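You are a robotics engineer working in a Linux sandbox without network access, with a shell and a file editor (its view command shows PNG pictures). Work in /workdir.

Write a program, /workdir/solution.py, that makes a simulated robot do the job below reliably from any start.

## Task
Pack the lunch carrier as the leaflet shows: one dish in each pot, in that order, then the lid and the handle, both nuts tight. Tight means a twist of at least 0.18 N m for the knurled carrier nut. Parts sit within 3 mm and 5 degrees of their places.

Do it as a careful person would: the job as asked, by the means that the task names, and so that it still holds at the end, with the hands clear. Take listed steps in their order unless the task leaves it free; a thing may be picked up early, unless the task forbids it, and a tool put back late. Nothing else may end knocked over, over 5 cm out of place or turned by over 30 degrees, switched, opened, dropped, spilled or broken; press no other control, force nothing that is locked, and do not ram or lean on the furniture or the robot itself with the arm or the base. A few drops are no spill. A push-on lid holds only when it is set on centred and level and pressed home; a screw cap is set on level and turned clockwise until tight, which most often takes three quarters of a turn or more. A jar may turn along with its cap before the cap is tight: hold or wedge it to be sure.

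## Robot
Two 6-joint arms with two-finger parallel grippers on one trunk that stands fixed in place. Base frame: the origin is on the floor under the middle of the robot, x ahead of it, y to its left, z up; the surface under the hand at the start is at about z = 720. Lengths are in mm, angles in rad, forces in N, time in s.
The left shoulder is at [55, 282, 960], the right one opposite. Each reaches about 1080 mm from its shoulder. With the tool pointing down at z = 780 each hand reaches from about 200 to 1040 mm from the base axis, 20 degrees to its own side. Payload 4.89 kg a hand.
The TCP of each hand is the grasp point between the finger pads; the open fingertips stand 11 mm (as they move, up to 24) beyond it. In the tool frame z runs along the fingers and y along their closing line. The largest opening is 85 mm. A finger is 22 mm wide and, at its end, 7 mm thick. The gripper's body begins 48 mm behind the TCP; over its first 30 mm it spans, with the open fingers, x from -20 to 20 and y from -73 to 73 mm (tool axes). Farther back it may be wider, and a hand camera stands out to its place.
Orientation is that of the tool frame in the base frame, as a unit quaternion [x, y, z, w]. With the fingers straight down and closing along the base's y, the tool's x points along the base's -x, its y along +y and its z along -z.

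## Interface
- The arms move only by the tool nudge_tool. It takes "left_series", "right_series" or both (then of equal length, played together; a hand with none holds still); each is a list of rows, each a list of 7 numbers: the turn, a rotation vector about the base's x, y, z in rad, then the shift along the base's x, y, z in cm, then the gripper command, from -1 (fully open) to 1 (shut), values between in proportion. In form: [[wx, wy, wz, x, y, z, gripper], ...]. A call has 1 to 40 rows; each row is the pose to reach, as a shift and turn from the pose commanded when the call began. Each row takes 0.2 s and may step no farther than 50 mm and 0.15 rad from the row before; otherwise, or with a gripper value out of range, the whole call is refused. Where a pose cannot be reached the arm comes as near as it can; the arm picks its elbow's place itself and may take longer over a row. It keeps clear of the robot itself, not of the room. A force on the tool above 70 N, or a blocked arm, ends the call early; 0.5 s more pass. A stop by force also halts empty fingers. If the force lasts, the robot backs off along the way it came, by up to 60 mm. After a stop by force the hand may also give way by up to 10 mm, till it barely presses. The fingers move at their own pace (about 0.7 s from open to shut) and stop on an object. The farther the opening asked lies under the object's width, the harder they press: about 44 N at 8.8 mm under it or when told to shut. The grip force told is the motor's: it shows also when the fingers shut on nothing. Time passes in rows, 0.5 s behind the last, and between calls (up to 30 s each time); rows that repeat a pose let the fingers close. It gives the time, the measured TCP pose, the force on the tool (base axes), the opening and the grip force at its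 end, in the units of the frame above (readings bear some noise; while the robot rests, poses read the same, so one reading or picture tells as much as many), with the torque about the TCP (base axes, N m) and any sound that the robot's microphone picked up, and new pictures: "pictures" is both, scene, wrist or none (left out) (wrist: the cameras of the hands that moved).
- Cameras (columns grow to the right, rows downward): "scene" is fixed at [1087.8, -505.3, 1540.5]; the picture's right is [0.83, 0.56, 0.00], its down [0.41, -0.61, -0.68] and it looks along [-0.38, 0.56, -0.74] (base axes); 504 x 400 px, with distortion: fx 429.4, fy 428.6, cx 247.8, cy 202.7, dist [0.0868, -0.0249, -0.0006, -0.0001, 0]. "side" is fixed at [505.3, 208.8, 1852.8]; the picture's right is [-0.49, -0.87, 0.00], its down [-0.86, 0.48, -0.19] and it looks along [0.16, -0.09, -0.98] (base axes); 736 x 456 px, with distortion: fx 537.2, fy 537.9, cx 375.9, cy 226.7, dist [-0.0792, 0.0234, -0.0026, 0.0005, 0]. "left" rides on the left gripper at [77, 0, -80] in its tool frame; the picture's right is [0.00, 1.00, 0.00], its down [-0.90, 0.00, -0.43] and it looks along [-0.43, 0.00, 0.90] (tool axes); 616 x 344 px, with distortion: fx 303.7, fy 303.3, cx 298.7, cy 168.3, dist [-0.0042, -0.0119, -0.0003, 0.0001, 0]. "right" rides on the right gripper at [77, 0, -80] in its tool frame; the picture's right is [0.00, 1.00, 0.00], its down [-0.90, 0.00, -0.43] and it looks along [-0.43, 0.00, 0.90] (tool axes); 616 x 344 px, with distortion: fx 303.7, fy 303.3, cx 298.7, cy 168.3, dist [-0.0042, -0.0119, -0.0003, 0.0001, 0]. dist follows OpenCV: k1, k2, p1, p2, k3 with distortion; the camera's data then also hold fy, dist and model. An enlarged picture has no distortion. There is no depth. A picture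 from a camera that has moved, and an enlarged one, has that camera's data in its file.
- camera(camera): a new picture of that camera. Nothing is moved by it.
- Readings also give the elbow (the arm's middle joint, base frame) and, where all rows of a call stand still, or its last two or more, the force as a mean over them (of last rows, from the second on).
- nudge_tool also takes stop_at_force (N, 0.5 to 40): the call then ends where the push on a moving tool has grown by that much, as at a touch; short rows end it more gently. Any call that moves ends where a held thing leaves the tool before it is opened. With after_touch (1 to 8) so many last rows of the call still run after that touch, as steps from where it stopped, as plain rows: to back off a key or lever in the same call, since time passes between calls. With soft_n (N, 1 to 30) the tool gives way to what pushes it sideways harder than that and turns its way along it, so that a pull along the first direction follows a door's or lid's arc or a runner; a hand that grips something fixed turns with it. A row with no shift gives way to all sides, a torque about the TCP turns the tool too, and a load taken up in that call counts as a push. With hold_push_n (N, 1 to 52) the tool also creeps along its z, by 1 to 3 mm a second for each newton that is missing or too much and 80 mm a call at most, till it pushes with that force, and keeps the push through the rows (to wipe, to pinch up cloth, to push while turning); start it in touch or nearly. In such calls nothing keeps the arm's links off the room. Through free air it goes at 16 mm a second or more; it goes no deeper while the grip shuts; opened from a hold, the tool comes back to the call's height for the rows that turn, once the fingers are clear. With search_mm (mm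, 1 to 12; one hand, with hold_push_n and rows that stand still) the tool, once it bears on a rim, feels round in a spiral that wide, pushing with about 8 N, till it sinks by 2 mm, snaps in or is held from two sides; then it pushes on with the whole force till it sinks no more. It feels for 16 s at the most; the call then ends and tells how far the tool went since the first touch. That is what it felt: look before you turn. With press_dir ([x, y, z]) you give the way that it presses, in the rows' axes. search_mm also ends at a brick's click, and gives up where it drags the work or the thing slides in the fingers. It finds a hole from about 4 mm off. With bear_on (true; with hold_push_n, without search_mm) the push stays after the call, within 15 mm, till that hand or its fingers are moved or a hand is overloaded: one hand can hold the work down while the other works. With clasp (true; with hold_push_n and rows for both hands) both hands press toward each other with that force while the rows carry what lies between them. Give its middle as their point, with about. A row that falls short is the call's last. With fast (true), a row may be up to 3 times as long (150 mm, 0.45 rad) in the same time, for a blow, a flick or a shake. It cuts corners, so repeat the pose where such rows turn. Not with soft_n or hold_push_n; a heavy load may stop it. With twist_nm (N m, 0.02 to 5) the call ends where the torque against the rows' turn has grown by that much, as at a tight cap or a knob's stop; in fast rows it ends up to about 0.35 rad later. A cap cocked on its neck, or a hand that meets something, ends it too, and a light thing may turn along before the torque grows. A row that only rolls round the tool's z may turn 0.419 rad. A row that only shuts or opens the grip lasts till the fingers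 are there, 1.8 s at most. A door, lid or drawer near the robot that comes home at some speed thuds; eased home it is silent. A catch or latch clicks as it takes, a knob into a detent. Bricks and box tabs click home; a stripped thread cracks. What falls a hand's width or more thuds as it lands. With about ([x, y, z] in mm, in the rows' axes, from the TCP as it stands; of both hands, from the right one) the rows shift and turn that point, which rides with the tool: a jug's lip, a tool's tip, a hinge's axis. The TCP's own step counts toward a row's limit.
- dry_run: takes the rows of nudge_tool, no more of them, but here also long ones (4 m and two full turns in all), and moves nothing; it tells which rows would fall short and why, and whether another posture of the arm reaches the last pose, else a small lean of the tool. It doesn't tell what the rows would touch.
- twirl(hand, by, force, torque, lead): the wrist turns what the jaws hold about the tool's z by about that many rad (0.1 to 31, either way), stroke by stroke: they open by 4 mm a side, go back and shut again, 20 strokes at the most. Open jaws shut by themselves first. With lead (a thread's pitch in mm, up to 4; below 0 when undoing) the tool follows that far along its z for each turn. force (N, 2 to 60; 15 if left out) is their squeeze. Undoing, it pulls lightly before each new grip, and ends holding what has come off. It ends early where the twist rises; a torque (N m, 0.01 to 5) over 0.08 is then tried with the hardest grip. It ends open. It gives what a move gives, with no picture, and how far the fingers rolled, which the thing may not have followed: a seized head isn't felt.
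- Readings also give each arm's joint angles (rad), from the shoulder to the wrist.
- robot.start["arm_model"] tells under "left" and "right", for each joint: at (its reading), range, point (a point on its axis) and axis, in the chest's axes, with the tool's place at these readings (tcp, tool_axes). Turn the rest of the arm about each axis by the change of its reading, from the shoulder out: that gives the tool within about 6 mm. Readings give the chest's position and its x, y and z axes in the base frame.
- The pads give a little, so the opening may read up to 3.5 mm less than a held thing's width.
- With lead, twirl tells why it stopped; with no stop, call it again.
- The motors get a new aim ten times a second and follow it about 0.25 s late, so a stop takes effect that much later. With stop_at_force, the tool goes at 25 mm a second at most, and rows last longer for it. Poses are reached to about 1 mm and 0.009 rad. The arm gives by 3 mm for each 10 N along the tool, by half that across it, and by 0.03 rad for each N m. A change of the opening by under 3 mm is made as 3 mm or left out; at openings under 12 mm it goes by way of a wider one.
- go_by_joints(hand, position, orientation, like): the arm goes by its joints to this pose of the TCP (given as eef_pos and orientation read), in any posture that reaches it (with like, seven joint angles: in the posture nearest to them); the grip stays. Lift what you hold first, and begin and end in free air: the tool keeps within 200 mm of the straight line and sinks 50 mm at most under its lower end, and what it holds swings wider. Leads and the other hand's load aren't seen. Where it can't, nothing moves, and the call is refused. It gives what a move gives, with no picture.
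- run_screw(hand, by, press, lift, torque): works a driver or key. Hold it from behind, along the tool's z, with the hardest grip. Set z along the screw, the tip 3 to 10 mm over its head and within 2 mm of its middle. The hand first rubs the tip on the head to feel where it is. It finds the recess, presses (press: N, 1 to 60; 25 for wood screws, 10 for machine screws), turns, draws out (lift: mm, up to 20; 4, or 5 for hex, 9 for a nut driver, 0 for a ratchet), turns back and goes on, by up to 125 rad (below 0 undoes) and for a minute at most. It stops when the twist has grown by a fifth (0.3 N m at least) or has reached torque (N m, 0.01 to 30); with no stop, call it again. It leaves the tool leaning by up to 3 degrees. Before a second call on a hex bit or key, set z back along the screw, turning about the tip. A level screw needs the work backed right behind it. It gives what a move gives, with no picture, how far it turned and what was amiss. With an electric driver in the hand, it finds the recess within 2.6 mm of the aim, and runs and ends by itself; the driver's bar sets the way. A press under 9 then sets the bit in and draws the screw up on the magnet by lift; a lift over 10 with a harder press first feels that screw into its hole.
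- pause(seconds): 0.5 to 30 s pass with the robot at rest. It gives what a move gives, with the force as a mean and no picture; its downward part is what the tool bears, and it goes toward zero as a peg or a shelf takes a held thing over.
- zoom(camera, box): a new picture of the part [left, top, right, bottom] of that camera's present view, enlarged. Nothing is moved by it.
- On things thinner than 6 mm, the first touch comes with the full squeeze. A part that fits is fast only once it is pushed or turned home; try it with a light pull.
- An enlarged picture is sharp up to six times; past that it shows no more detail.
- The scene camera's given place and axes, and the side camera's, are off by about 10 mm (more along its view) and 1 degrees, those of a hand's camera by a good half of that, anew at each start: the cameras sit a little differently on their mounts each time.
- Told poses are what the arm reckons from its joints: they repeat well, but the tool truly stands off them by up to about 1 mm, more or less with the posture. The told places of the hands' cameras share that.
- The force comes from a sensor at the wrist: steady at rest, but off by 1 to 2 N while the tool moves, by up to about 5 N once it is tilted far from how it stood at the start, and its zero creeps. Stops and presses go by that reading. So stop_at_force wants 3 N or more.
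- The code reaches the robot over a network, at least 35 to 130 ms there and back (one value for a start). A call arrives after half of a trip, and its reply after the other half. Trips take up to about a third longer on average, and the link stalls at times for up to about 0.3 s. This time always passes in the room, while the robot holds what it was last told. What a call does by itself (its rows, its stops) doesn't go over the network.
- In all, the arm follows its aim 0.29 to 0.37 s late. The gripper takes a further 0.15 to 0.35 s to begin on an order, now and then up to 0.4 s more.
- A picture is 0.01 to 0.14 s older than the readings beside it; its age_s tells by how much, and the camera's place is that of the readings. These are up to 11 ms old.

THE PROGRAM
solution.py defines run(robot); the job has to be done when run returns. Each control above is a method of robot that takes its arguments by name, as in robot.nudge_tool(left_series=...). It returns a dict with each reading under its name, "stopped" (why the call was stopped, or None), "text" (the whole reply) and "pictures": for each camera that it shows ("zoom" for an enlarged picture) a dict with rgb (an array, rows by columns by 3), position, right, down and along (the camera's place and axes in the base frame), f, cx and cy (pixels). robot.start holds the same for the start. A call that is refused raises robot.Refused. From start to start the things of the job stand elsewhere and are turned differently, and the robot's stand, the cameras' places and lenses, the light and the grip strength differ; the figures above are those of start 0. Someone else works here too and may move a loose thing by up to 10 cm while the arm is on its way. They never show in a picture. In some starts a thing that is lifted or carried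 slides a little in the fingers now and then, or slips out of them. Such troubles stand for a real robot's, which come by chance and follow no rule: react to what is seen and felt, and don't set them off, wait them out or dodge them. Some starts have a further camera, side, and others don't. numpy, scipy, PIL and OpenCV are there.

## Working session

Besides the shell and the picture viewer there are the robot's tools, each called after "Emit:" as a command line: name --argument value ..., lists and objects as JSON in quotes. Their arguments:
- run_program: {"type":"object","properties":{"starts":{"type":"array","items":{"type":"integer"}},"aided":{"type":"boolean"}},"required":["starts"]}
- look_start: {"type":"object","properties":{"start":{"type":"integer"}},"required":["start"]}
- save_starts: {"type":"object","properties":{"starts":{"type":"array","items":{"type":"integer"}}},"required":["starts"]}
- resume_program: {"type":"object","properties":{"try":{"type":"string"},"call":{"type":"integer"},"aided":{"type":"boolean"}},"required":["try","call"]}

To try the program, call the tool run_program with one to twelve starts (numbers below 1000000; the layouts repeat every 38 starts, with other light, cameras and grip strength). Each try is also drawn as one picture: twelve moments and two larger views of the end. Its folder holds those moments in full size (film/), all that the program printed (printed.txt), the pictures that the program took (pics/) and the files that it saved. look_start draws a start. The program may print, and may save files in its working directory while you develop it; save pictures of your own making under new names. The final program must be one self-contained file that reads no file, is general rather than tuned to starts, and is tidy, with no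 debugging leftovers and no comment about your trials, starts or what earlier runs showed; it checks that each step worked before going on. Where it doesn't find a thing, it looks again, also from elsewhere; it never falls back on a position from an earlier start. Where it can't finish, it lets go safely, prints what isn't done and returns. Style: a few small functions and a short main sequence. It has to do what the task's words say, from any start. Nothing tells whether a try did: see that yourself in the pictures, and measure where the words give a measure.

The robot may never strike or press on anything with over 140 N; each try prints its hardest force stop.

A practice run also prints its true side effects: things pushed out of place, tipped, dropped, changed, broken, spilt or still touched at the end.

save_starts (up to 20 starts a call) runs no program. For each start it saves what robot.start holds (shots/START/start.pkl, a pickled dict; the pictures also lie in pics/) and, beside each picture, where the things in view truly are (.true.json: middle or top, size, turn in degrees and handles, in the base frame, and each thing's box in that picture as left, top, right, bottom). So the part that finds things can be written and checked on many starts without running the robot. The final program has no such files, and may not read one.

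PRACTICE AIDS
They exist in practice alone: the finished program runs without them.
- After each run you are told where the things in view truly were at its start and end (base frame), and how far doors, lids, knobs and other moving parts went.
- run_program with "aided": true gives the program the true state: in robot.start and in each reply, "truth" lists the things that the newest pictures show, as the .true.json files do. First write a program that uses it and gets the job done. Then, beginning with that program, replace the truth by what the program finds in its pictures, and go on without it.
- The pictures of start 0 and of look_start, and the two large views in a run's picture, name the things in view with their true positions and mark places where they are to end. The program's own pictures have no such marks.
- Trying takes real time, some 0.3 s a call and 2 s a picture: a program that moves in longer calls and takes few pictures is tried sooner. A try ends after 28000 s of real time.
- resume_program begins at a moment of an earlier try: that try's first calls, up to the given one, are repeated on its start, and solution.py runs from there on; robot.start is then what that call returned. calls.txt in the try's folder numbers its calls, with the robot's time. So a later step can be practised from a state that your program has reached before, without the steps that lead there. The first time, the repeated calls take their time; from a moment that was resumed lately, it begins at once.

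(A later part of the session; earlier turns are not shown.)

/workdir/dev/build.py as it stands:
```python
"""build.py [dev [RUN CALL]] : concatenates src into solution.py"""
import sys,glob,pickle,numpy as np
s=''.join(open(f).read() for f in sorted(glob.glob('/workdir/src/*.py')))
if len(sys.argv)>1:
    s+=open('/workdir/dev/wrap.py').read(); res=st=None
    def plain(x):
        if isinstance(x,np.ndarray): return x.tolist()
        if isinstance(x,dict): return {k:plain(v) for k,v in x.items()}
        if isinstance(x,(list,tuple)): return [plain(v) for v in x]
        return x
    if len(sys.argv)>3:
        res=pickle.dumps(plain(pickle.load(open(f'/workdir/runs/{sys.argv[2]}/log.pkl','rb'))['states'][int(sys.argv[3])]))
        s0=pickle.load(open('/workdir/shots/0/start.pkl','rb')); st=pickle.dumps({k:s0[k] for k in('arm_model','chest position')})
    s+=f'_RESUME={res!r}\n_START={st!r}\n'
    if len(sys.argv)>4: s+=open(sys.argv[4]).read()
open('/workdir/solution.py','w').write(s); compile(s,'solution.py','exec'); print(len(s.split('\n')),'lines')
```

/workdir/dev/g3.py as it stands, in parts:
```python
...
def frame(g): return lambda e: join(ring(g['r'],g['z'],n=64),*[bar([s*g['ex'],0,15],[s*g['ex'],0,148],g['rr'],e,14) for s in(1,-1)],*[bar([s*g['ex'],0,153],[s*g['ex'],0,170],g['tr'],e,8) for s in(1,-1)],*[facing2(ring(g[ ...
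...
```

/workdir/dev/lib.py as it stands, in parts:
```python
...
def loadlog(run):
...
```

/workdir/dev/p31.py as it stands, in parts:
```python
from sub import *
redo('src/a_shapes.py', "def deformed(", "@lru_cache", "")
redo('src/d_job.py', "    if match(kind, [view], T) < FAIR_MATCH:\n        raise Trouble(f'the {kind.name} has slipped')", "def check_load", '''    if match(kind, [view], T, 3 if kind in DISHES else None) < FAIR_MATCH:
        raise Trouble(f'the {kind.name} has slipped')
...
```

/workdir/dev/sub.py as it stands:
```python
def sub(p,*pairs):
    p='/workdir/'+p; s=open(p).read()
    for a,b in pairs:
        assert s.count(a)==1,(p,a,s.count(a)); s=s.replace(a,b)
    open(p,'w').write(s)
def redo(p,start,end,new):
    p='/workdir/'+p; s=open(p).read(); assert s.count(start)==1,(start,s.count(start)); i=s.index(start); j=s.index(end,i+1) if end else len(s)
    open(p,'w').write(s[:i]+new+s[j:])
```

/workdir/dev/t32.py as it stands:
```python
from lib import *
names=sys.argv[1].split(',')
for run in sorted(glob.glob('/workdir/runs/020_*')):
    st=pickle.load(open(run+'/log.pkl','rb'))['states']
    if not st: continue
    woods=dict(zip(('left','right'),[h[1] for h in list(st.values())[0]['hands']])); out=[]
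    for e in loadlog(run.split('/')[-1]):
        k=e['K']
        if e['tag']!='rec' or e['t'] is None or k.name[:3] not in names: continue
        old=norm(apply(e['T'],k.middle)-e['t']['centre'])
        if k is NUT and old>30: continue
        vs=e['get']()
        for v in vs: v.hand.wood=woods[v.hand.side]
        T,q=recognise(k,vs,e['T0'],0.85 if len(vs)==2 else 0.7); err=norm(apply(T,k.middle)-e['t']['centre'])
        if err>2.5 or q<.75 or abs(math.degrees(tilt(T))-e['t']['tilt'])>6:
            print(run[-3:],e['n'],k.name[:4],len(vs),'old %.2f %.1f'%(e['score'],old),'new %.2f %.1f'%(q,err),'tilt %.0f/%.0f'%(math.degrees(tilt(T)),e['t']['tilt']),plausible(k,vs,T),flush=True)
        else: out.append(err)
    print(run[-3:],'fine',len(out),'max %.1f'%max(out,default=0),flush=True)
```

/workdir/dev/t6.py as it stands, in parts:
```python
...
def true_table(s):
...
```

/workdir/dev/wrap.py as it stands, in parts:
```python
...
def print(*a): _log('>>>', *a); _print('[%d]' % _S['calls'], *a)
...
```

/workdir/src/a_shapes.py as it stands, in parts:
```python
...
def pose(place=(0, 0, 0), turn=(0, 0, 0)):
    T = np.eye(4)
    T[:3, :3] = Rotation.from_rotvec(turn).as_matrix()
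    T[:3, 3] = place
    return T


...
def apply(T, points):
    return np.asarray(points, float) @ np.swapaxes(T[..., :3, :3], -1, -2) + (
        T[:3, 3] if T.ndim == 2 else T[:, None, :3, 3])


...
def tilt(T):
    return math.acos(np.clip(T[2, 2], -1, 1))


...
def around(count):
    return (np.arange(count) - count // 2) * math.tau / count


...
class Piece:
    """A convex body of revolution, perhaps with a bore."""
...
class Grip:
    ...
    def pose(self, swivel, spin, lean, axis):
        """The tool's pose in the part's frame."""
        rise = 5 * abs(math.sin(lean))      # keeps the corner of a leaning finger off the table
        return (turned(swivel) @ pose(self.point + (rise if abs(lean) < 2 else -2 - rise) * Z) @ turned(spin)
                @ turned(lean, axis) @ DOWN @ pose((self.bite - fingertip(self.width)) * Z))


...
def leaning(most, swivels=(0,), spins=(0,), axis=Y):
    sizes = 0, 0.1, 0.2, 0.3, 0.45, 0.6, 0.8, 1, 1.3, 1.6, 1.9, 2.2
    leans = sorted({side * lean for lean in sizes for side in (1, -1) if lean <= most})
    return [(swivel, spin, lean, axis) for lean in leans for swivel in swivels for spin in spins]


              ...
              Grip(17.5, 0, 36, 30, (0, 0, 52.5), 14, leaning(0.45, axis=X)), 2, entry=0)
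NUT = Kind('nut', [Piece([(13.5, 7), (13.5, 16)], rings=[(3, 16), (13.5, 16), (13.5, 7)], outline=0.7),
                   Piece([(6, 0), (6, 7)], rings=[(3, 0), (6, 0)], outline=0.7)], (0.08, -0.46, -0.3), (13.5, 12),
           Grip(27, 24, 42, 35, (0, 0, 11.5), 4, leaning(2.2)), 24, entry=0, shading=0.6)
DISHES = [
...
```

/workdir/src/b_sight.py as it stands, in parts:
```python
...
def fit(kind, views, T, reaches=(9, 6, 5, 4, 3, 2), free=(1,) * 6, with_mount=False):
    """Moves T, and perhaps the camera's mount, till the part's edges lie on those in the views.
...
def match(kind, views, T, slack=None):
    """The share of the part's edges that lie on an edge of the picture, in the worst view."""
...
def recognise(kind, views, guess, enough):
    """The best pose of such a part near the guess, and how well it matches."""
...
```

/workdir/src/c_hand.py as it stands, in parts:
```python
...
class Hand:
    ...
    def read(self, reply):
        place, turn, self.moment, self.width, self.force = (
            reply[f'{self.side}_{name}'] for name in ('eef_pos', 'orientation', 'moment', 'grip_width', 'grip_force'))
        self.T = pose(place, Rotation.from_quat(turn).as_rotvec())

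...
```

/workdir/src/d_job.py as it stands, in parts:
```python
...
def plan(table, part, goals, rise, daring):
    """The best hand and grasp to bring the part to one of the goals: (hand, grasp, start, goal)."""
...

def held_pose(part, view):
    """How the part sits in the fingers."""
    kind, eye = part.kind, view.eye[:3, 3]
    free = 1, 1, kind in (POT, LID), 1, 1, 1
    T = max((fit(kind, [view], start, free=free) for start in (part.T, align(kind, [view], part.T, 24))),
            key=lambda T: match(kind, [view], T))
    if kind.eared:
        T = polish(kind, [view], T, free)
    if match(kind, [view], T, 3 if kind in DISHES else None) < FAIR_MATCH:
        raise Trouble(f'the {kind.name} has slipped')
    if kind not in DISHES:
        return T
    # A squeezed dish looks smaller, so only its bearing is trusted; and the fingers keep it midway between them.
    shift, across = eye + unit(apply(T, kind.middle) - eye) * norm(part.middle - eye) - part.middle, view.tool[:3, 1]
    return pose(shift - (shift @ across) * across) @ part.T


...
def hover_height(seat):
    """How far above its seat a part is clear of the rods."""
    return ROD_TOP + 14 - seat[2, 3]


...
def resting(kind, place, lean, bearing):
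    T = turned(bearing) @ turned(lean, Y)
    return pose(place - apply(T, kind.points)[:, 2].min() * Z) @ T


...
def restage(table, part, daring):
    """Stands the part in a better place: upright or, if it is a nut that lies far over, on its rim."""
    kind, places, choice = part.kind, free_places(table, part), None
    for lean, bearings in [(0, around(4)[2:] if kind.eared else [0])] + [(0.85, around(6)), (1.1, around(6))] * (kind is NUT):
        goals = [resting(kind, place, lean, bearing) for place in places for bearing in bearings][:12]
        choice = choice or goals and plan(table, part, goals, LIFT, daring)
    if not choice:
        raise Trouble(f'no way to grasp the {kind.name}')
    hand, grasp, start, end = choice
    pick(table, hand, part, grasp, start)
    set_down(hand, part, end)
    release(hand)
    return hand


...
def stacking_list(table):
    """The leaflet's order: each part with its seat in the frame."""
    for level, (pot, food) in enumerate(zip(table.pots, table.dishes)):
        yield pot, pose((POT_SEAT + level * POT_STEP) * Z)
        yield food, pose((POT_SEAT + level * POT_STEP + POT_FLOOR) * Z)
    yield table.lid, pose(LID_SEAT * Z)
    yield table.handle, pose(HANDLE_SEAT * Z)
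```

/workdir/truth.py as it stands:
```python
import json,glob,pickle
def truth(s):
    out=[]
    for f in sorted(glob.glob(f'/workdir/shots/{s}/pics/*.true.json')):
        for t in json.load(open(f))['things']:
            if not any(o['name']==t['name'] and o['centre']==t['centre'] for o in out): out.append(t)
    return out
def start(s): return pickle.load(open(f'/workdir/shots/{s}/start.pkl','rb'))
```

View /workdir/o33.png

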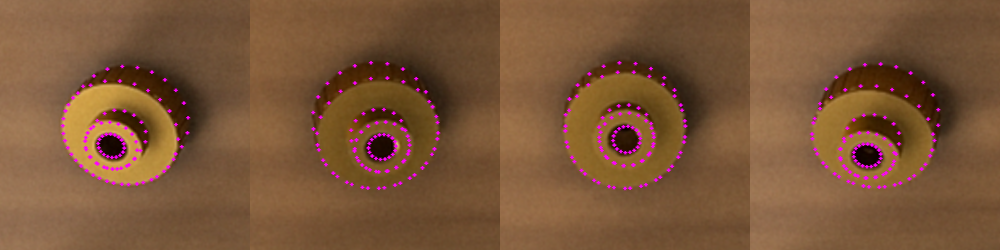

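```bash
cd /workdir; cat > dev/t34.py <<'EOF'
exec(open('/workdir/dev/t6.py').read().split("if __name__")[0])
for e in loadlog('020_start146'):
    if e['tag']=='rec' and e['K'] is NUT and e['t'] and e['t']['tilt']>170 and e['n']<560:
        vs=e['get']()
        for k in range(3):
            g=pose(np.array(e['t']['centre'])+np.r_[np.random.normal(size=2)*6,10])@pose(-NUT.middle)
            T,q=recognise(NUT,vs,g,.85); print('%.2f'%q,(apply(T,NUT.middle)-e['t']['centre']).round(1),'tilt %.0f'%math.degrees(tilt(T)))
def pick(*a): pass
def set_down(h,p,end): print('  ',h.side,'-> tilt %.2f'%tilt(end),end[:3,3].round(0),end=''); p.T=end
def release(h): pass
for s in (32,35):
  for place in ((950,-220,720),(800,-150,730),(700,200,730),(600,-50,730)):
    for lean in (math.pi,1.57):
        tb=true_table(s); 
        for part,seat in stacking_list(tb): part.T=tb.frame.T@seat
        n=tb.nuts[0]; n.T=resting(NUT,np.array(place),lean,np.random.random()*6); print(s,place,'%.2f'%lean,end=':'); t0=time.time()
        for i in range(4):
            if plan(tb,n,[tb.frame.T@pose((68,0,160))],hover_height(pose(160*Z)),0): print('  direct',end=''); break
            try: restage(tb,n,0)
            except Trouble as t: print(' ',t,end=''); break
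            if tilt(n.T)>.5: n.T=resting(NUT,np.r_[n.T[:2,3],730],0.75,math.atan2(n.T[1,2],n.T[0,2]))
        print('  %.0fs'%(time.time()-t0),flush=True)
EOF
(python dev/t34.py > /tmp/a.txt 2>&1 &  timeout 550 python dev/t6.py $(seq 0 37) > /tmp/b.txt 2>&1; wait); cat /tmp/a.txt; grep NONE /tmp/b.txt | cut -c1-220; wc -l /tmp/b.txt
```

```text
0.77 [ 0.8 -1.2 -6.9] tilt 0
0.77 [ 0.9 -1.2 -7. ] tilt 0
0.78 [ 0.8 -1.2 -6.9] tilt 0
0.75 [ 0.9 -1.  -6.2] tilt 0
0.75 [ 0.9 -1.  -6.2] tilt 0
0.77 [ 0.9 -1.  -6.1] tilt 0
32 (950, -220, 720) 3.14:  no way to grasp the nut  0s
32 (950, -220, 720) 1.57:  direct  0s
32 (800, -150, 730) 3.14:  no way to grasp the nut  0s
32 (800, -150, 730) 1.57:   right -> tilt 0.85 [654. -33. 736.]  direct  2s
32 (700, 200, 730) 3.14:  no way to grasp the nut  0s
32 (700, 200, 730) 1.57:  direct  0s
32 (600, -50, 730) 3.14:  no way to grasp the nut  0s
32 (600, -50, 730) 1.57:  direct  0s
35 (950, -220, 720) 3.14:  no way to grasp the nut  0s
35 (950, -220, 720) 1.57:   right -> tilt 0.85 [690.   2. 735.]  direct  1s
35 (800, -150, 730) 3.14:  no way to grasp the nut  0s
35 (800, -150, 730) 1.57:  direct  0s
35 (700, 200, 730) 3.14:  no way to grasp the nut  0s
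35 (700, 200, 730) 1.57:  direct  0s
35 (600, -50, 730) 3.14:  no way to grasp the nut  0s
35 (600, -50, 730) 1.57:  direct  1s
33 pot:l0.0/0.0 cor:NONE pot:l0.0/0.0 por:r0.1/0.1 pot:l0.3/0.3 sau:r0.2/0.2 pot:l0.0/0.0 fla:r0.2/0.2 lid:l0.0/0.0 han:l0.0/0.0 nut:r0.2/0.2 nut:r0.4/0.4 10s
38 /tmp/b.txt
```

```bash
cd /workdir; cat > dev/p32.py <<'EOF'
from sub import *
sub('src/a_shapes.py',
("rings=[(3, 16), (13.5, 16), (13.5, 7)], outline=0.7),\n                   Piece([(6, 0), (6, 7)], rings=[(3, 0), (6, 0)], outline=0.7)], (0.08, -0.46, -0.3), (13.5, 12),\n           Grip(27, 24, 42, 35, (0, 0, 11.5), 4, leaning(2.2))",
 "rings=[(13.5, 7), (13.5, 16)], outline=0.7),\n                   Piece([(6, 0), (6, 7)], rings=[(6, 0)], outline=0.7),\n                   Piece([(3, 0), (3, 16)], rings=[(3, 0), (3, 16)], weight=2)], (0.08, -0.46, -0.3), (13.5, 12),\n           Grip(27, 24, 42, 35, (0, 0, 11.5), 4, leaning(3))"),
("1.3, 1.6, 1.9, 2.2\n", "1.3, 1.6, 1.9, 2.7, 2.85\n"),
("else -2 - rise)", "else -3 - rise)"),
)
sub('src/d_job.py',
("""    for lean, bearings in [(0, around(4)[2:] if kind.eared else [0])] + [(0.85, around(6)), (1.1, around(6))] * (kind is NUT):
""", """    for lean in (0, 0.85, 1.57, 1.7, 1.8) if kind is NUT else (0,):
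        bearings = around(6) if lean else around(4)[2:3 + kind.eared]
"""),
("upright or, if it is a nut that lies far over, on its rim.", "upright or, if it is a nut that lies far over, more nearly so."),
)
EOF
PYTHONPATH=dev python dev/p32.py; sed -i 's/if tilt(n.T)>.5: n.T=resting(NUT,np.r_\[n.T\[:2,3\],730\],0.75,/if tilt(n.T)>.5: n.T=resting(NUT,np.r_[n.T[:2,3],730],0.75 if tilt(n.T)<1.3 else 1.57,/' dev/t34.py
cat > dev/t35.py <<'EOF'
from lib import *
OLD=replace(NUT,pieces=[Piece([(13.5, 7), (13.5, 16)], rings=[(3, 16), (13.5, 16)], outline=0.7),Piece([(6, 0), (6, 7)], outline=0.7)])
for run in sorted(glob.glob('/workdir/runs/020_*')):
    log=loadlog(run.split('/')[-1]); seen=set(); R=[]
    for e in log:
        if e['tag']!='held_pose' or e['K'] is not NUT or e['n'] in seen or e['t'] is None: continue
        seen.add(e['n']); v=e['get']()[0]; v.hidden_by=v.fingers; H=v.hand.T; true=np.array(e['t']['centre'])
        if norm(true-H[:3,3])>40: continue
        out=[]
        for k in (OLD,NUT):
            T=fit(k,[v],e['T'],free=(1,1,0,1,1,1)); out+=[*(apply(T,k.middle)-true)@H[:3,:3],math.degrees(tilt(T))-e['t']['tilt'],match(k,[v],T)]
        R.append(out)
    if R: print(run[-3:],len(R),np.mean(R,0),np.std(R,0)[[0,1,5,6]])
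EOF
(python dev/t34.py > /tmp/a.txt 2>&1 &  (python dev/t35.py; python dev/t32.py nut) > /tmp/b.txt 2>&1; wait); cat /tmp/a.txt /tmp/b.txt | cut -c1-200
```

```text
0.78 [ 1.1 -1.3 -0.7] tilt 177
0.79 [ 1.2 -1.3 -0.9] tilt 176
0.78 [ 1.1 -1.3 -0.7] tilt 177
0.73 [ 1.3 -1.  -0.3] tilt 177
0.75 [ 1.3 -1.1 -0.4] tilt 177
0.74 [ 1.3 -1.  -0.4] tilt 177
32 (950, -220, 720) 3.14:   right -> tilt 1.70 [654. -33. 746.]  direct  2s
32 (950, -220, 720) 1.57:   right -> tilt 0.85 [654. -33. 736.]  direct  1s
32 (800, -150, 730) 3.14:   right -> tilt 1.70 [654. -33. 746.]  direct  4s
32 (800, -150, 730) 1.57:   right -> tilt 0.85 [654. -33. 736.]  direct  2s
32 (700, 200, 730) 3.14:   left -> tilt 1.70 [649.  42. 746.]  direct  4s
32 (700, 200, 730) 1.57:   left -> tilt 0.85 [654. -33. 736.]  direct  3s
32 (600, -50, 730) 3.14:   left -> tilt 1.70 [649.  42. 746.]  direct  5s
32 (600, -50, 730) 1.57:  direct  0s
35 (950, -220, 720) 3.14:   right -> tilt 1.70 [690.   2. 745.]  direct  2s
35 (950, -220, 720) 1.57:   right -> tilt 0.85 [690.   2. 735.]  direct  1s
35 (800, -150, 730) 3.14:   left -> tilt 1.70 [681. 103. 745.]  direct  4s
35 (800, -150, 730) 1.57:   right -> tilt 0.85 [690.   2. 735.]  direct  2s
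35 (700, 200, 730) 3.14:   left -> tilt 1.70 [681. 103. 745.]  direct  4s
35 (700, 200, 730) 1.57:  direct  0s
35 (600, -50, 730) 3.14:   left -> tilt 1.70 [681. 103. 745.]  direct  5s
35 (600, -50, 730) 1.57:  direct  0s
130 8 [ 0.65  0.17 -0.11  0.29  0.99  0.66  0.17 -0.14  0.3   0.99] [0.89 0.22 0.88 0.22]
133 4 [ 1.41 -0.27 -1.39  0.02  0.96  1.48 -0.26 -1.5   0.06  0.96] [0.25 0.38 0.28 0.37]
135 9 [ 0.6  -0.2   0.25  0.12  0.96  0.67 -0.18  0.15  0.15  0.97] [0.31 0.44 0.37 0.42]
138 7 [ 1.81 -1.86 -1.29  0.31  0.93  1.76 -1.83 -1.24  0.29  0.95] [0.39 0.23 0.35 0.22]
122 fine 2 max 1.3
130 618 nut 2 old 0.00 1.9 new 0.00 1.9 tilt 0/0 True
130 622 nut 2 old 0.94 3.0 new 0.93 3.0 tilt 0/0 True
130 626 nut 3 old 0.94 2.8 new 0.95 2.8 tilt 0/0 True
130 fine 5 max 2.2
133 fine 10 max 1.5
135 fine 8 max 1.7
138 600 nut 3 old 0.68 1.9 new 0.69 1.9 tilt 0/0 True
138 fine 9 max 2.5
139 fine 2 max 2.0
145 fine 2 max 1.1
146 554 nut 2 old 0.38 23.7 new 0.42 27.2 tilt 85/180 False
146 558 nut 2 old 0.47 17.5 new 0.53 19.6 tilt 46/180 False
146 fine 4 max 2.3
147 fine 2 max 1.0
149 fine 2 max 1.6
```

```bash
cd /workdir; python dev/build.py dev
```

```text
1436 lines
```

Emit:
run_program --starts '[71,73]' --aided true

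```text
start 71: the program ran to its end; ended at 2213 s after 1356 calls; force stops 0; side effects: none; picture: runs/030_start71/film.png
truly, at the start (base frame, mm): lunch carrier frame middle [805.0, 93.0, 816.0], turned -90.0 degrees; carrier pot middle [858.0, 295.0, 749.0], turned 37.0 degrees; thick corn cake middle [905.0, -184.0, 739.0], turned 129.0 degrees; carrier pot middle [683.0, 268.0, 749.0], turned -90.0 degrees; pork patty middle [807.0, -204.0, 745.0], turned -73.0 degrees; carrier pot middle [856.0, 498.0, 749.0], turned -179.0 degrees; green sauce tub middle [598.0, -202.0, 737.0], turned 40.0 degrees; carrier pot middle [645.0, 458.0, 749.0], turned -58.0 degrees; little caramel flan middle [668.0, -289.0, 744.0], turned 10.0 degrees; carrier lid middle [683.0, -72.0, 744.0], turned -90.0 degrees; carrier handle middle [670.0, 93.0, 760.0], turned -90.0 degrees; knurled carrier nut middle [862.0, -66.0, 738.0], turned 47.0 degrees; knurled carrier nut middle [918.0, -92.0, 728.0], turned -179.0 degrees; lunch board middle [755.0, 93.0, 725.0], turned -90.0 degrees; green serving mat middle [755.0, -252.0, 732.0], turned -90.0 degrees
truly, at the end (base frame, mm): lunch carrier frame middle [804.0, 93.0, 816.0], turned -90.0 degrees; carrier pot middle [804.0, 93.0, 754.0], turned 90.0 degrees; thick corn cake middle [805.0, 94.0, 751.0], turned 147.0 degrees; carrier pot middle [804.0, 92.0, 788.0], turned -90.0 degrees; pork patty middle [805.0, 92.0, 786.0], turned -27.0 degrees; carrier pot middle [804.0, 93.0, 856.0], turned 90.0 degrees; green sauce tub middle [805.0, 93.0, 820.0], turned 68.0 degrees; carrier pot middle [804.0, 93.0, 822.0], turned -90.0 degrees; little caramel flan middle [804.0, 91.0, 853.0], turned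 9.0 degrees; carrier lid middle [804.0, 94.0, 885.0], turned -90.0 degrees; carrier handle middle [805.0, 92.0, 910.0], turned -90.0 degrees; knurled carrier nut middle [804.0, 161.0, 891.0], turned -24.0 degrees; knurled carrier nut middle [804.0, 25.0, 891.0], turned 112.0 degrees
[115] Trying again: the pot slipped out of the fingers.
[791] Trying again: the nut does not go home.
[1324] tight right 41.0 0.41
[1338] tight left 41.0 0.32
[1348] The carrier is packed, and both nuts are tight.
[1356] END 2213 s

start 73: the program ran to its end; ended at 2091 s after 1233 calls; force stops 0; side effects: none; picture: runs/030_start73/film.png
truly, at the start (base frame, mm): lunch carrier frame middle [840.0, 45.0, 816.0], turned -89.0 degrees; carrier pot middle [913.0, 266.0, 749.0], turned -114.0 degrees; thick corn cake middle [884.0, -236.0, 744.0], turned 168.0 degrees; carrier pot middle [715.0, 218.0, 749.0], turned -89.0 degrees; pork patty middle [848.0, -372.0, 745.0], turned -143.0 degrees; carrier pot middle [901.0, 463.0, 749.0], turned 142.0 degrees; green sauce tub middle [657.0, -270.0, 741.0], turned -113.0 degrees; carrier pot middle [662.0, 474.0, 749.0], turned 118.0 degrees; little caramel flan middle [762.0, -407.0, 737.0], turned -24.0 degrees; carrier lid middle [718.0, -133.0, 744.0], turned -95.0 degrees; carrier handle middle [685.0, 29.0, 760.0], turned 44.0 degrees; knurled carrier nut middle [951.0, -141.0, 733.0], turned -87.0 degrees; knurled carrier nut middle [872.0, -119.0, 738.0], turned 10.0 degrees; lunch board middle [790.0, 44.0, 725.0], turned -89.0 degrees
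truly, at the end (base frame, mm): lunch carrier frame middle [839.0, 44.0, 816.0], turned -88.0 degrees; carrier pot middle [839.0, 44.0, 788.0], turned -87.0 degrees; thick corn cake middle [840.0, 43.0, 752.0], turned -143.0 degrees; carrier pot middle [838.0, 43.0, 755.0], turned -88.0 degrees; pork patty middle [839.0, 44.0, 786.0], turned -95.0 degrees; carrier pot middle [840.0, 44.0, 822.0], turned 93.0 degrees; green sauce tub middle [839.0, 44.0, 820.0], turned -67.0 degrees; carrier pot middle [839.0, 43.0, 856.0], turned 93.0 degrees; little caramel flan middle [841.0, 44.0, 853.0], turned 10.0 degrees; carrier lid middle [838.0, 44.0, 885.0], turned -88.0 degrees; carrier handle middle [838.0, 44.0, 910.0], turned 92.0 degrees; knurled carrier nut middle [842.0, -24.0, 891.0], turned 27.0 degrees; knurled carrier nut middle [836.0, 112.0, 891.0], turned 165.0 degrees
[131] Trying again: the pot slipped out of the fingers.
[371] Trying again: the pot slipped out of the fingers.
[575] Trying again: the nut has shifted.
[596] Trying again: the nut has shifted.
[1198] tight left 41.0 0.34
[1215] tight right 41.0 0.40
[1225] The carrier is packed, and both nuts are tight.
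[1233] END 2091 s
```

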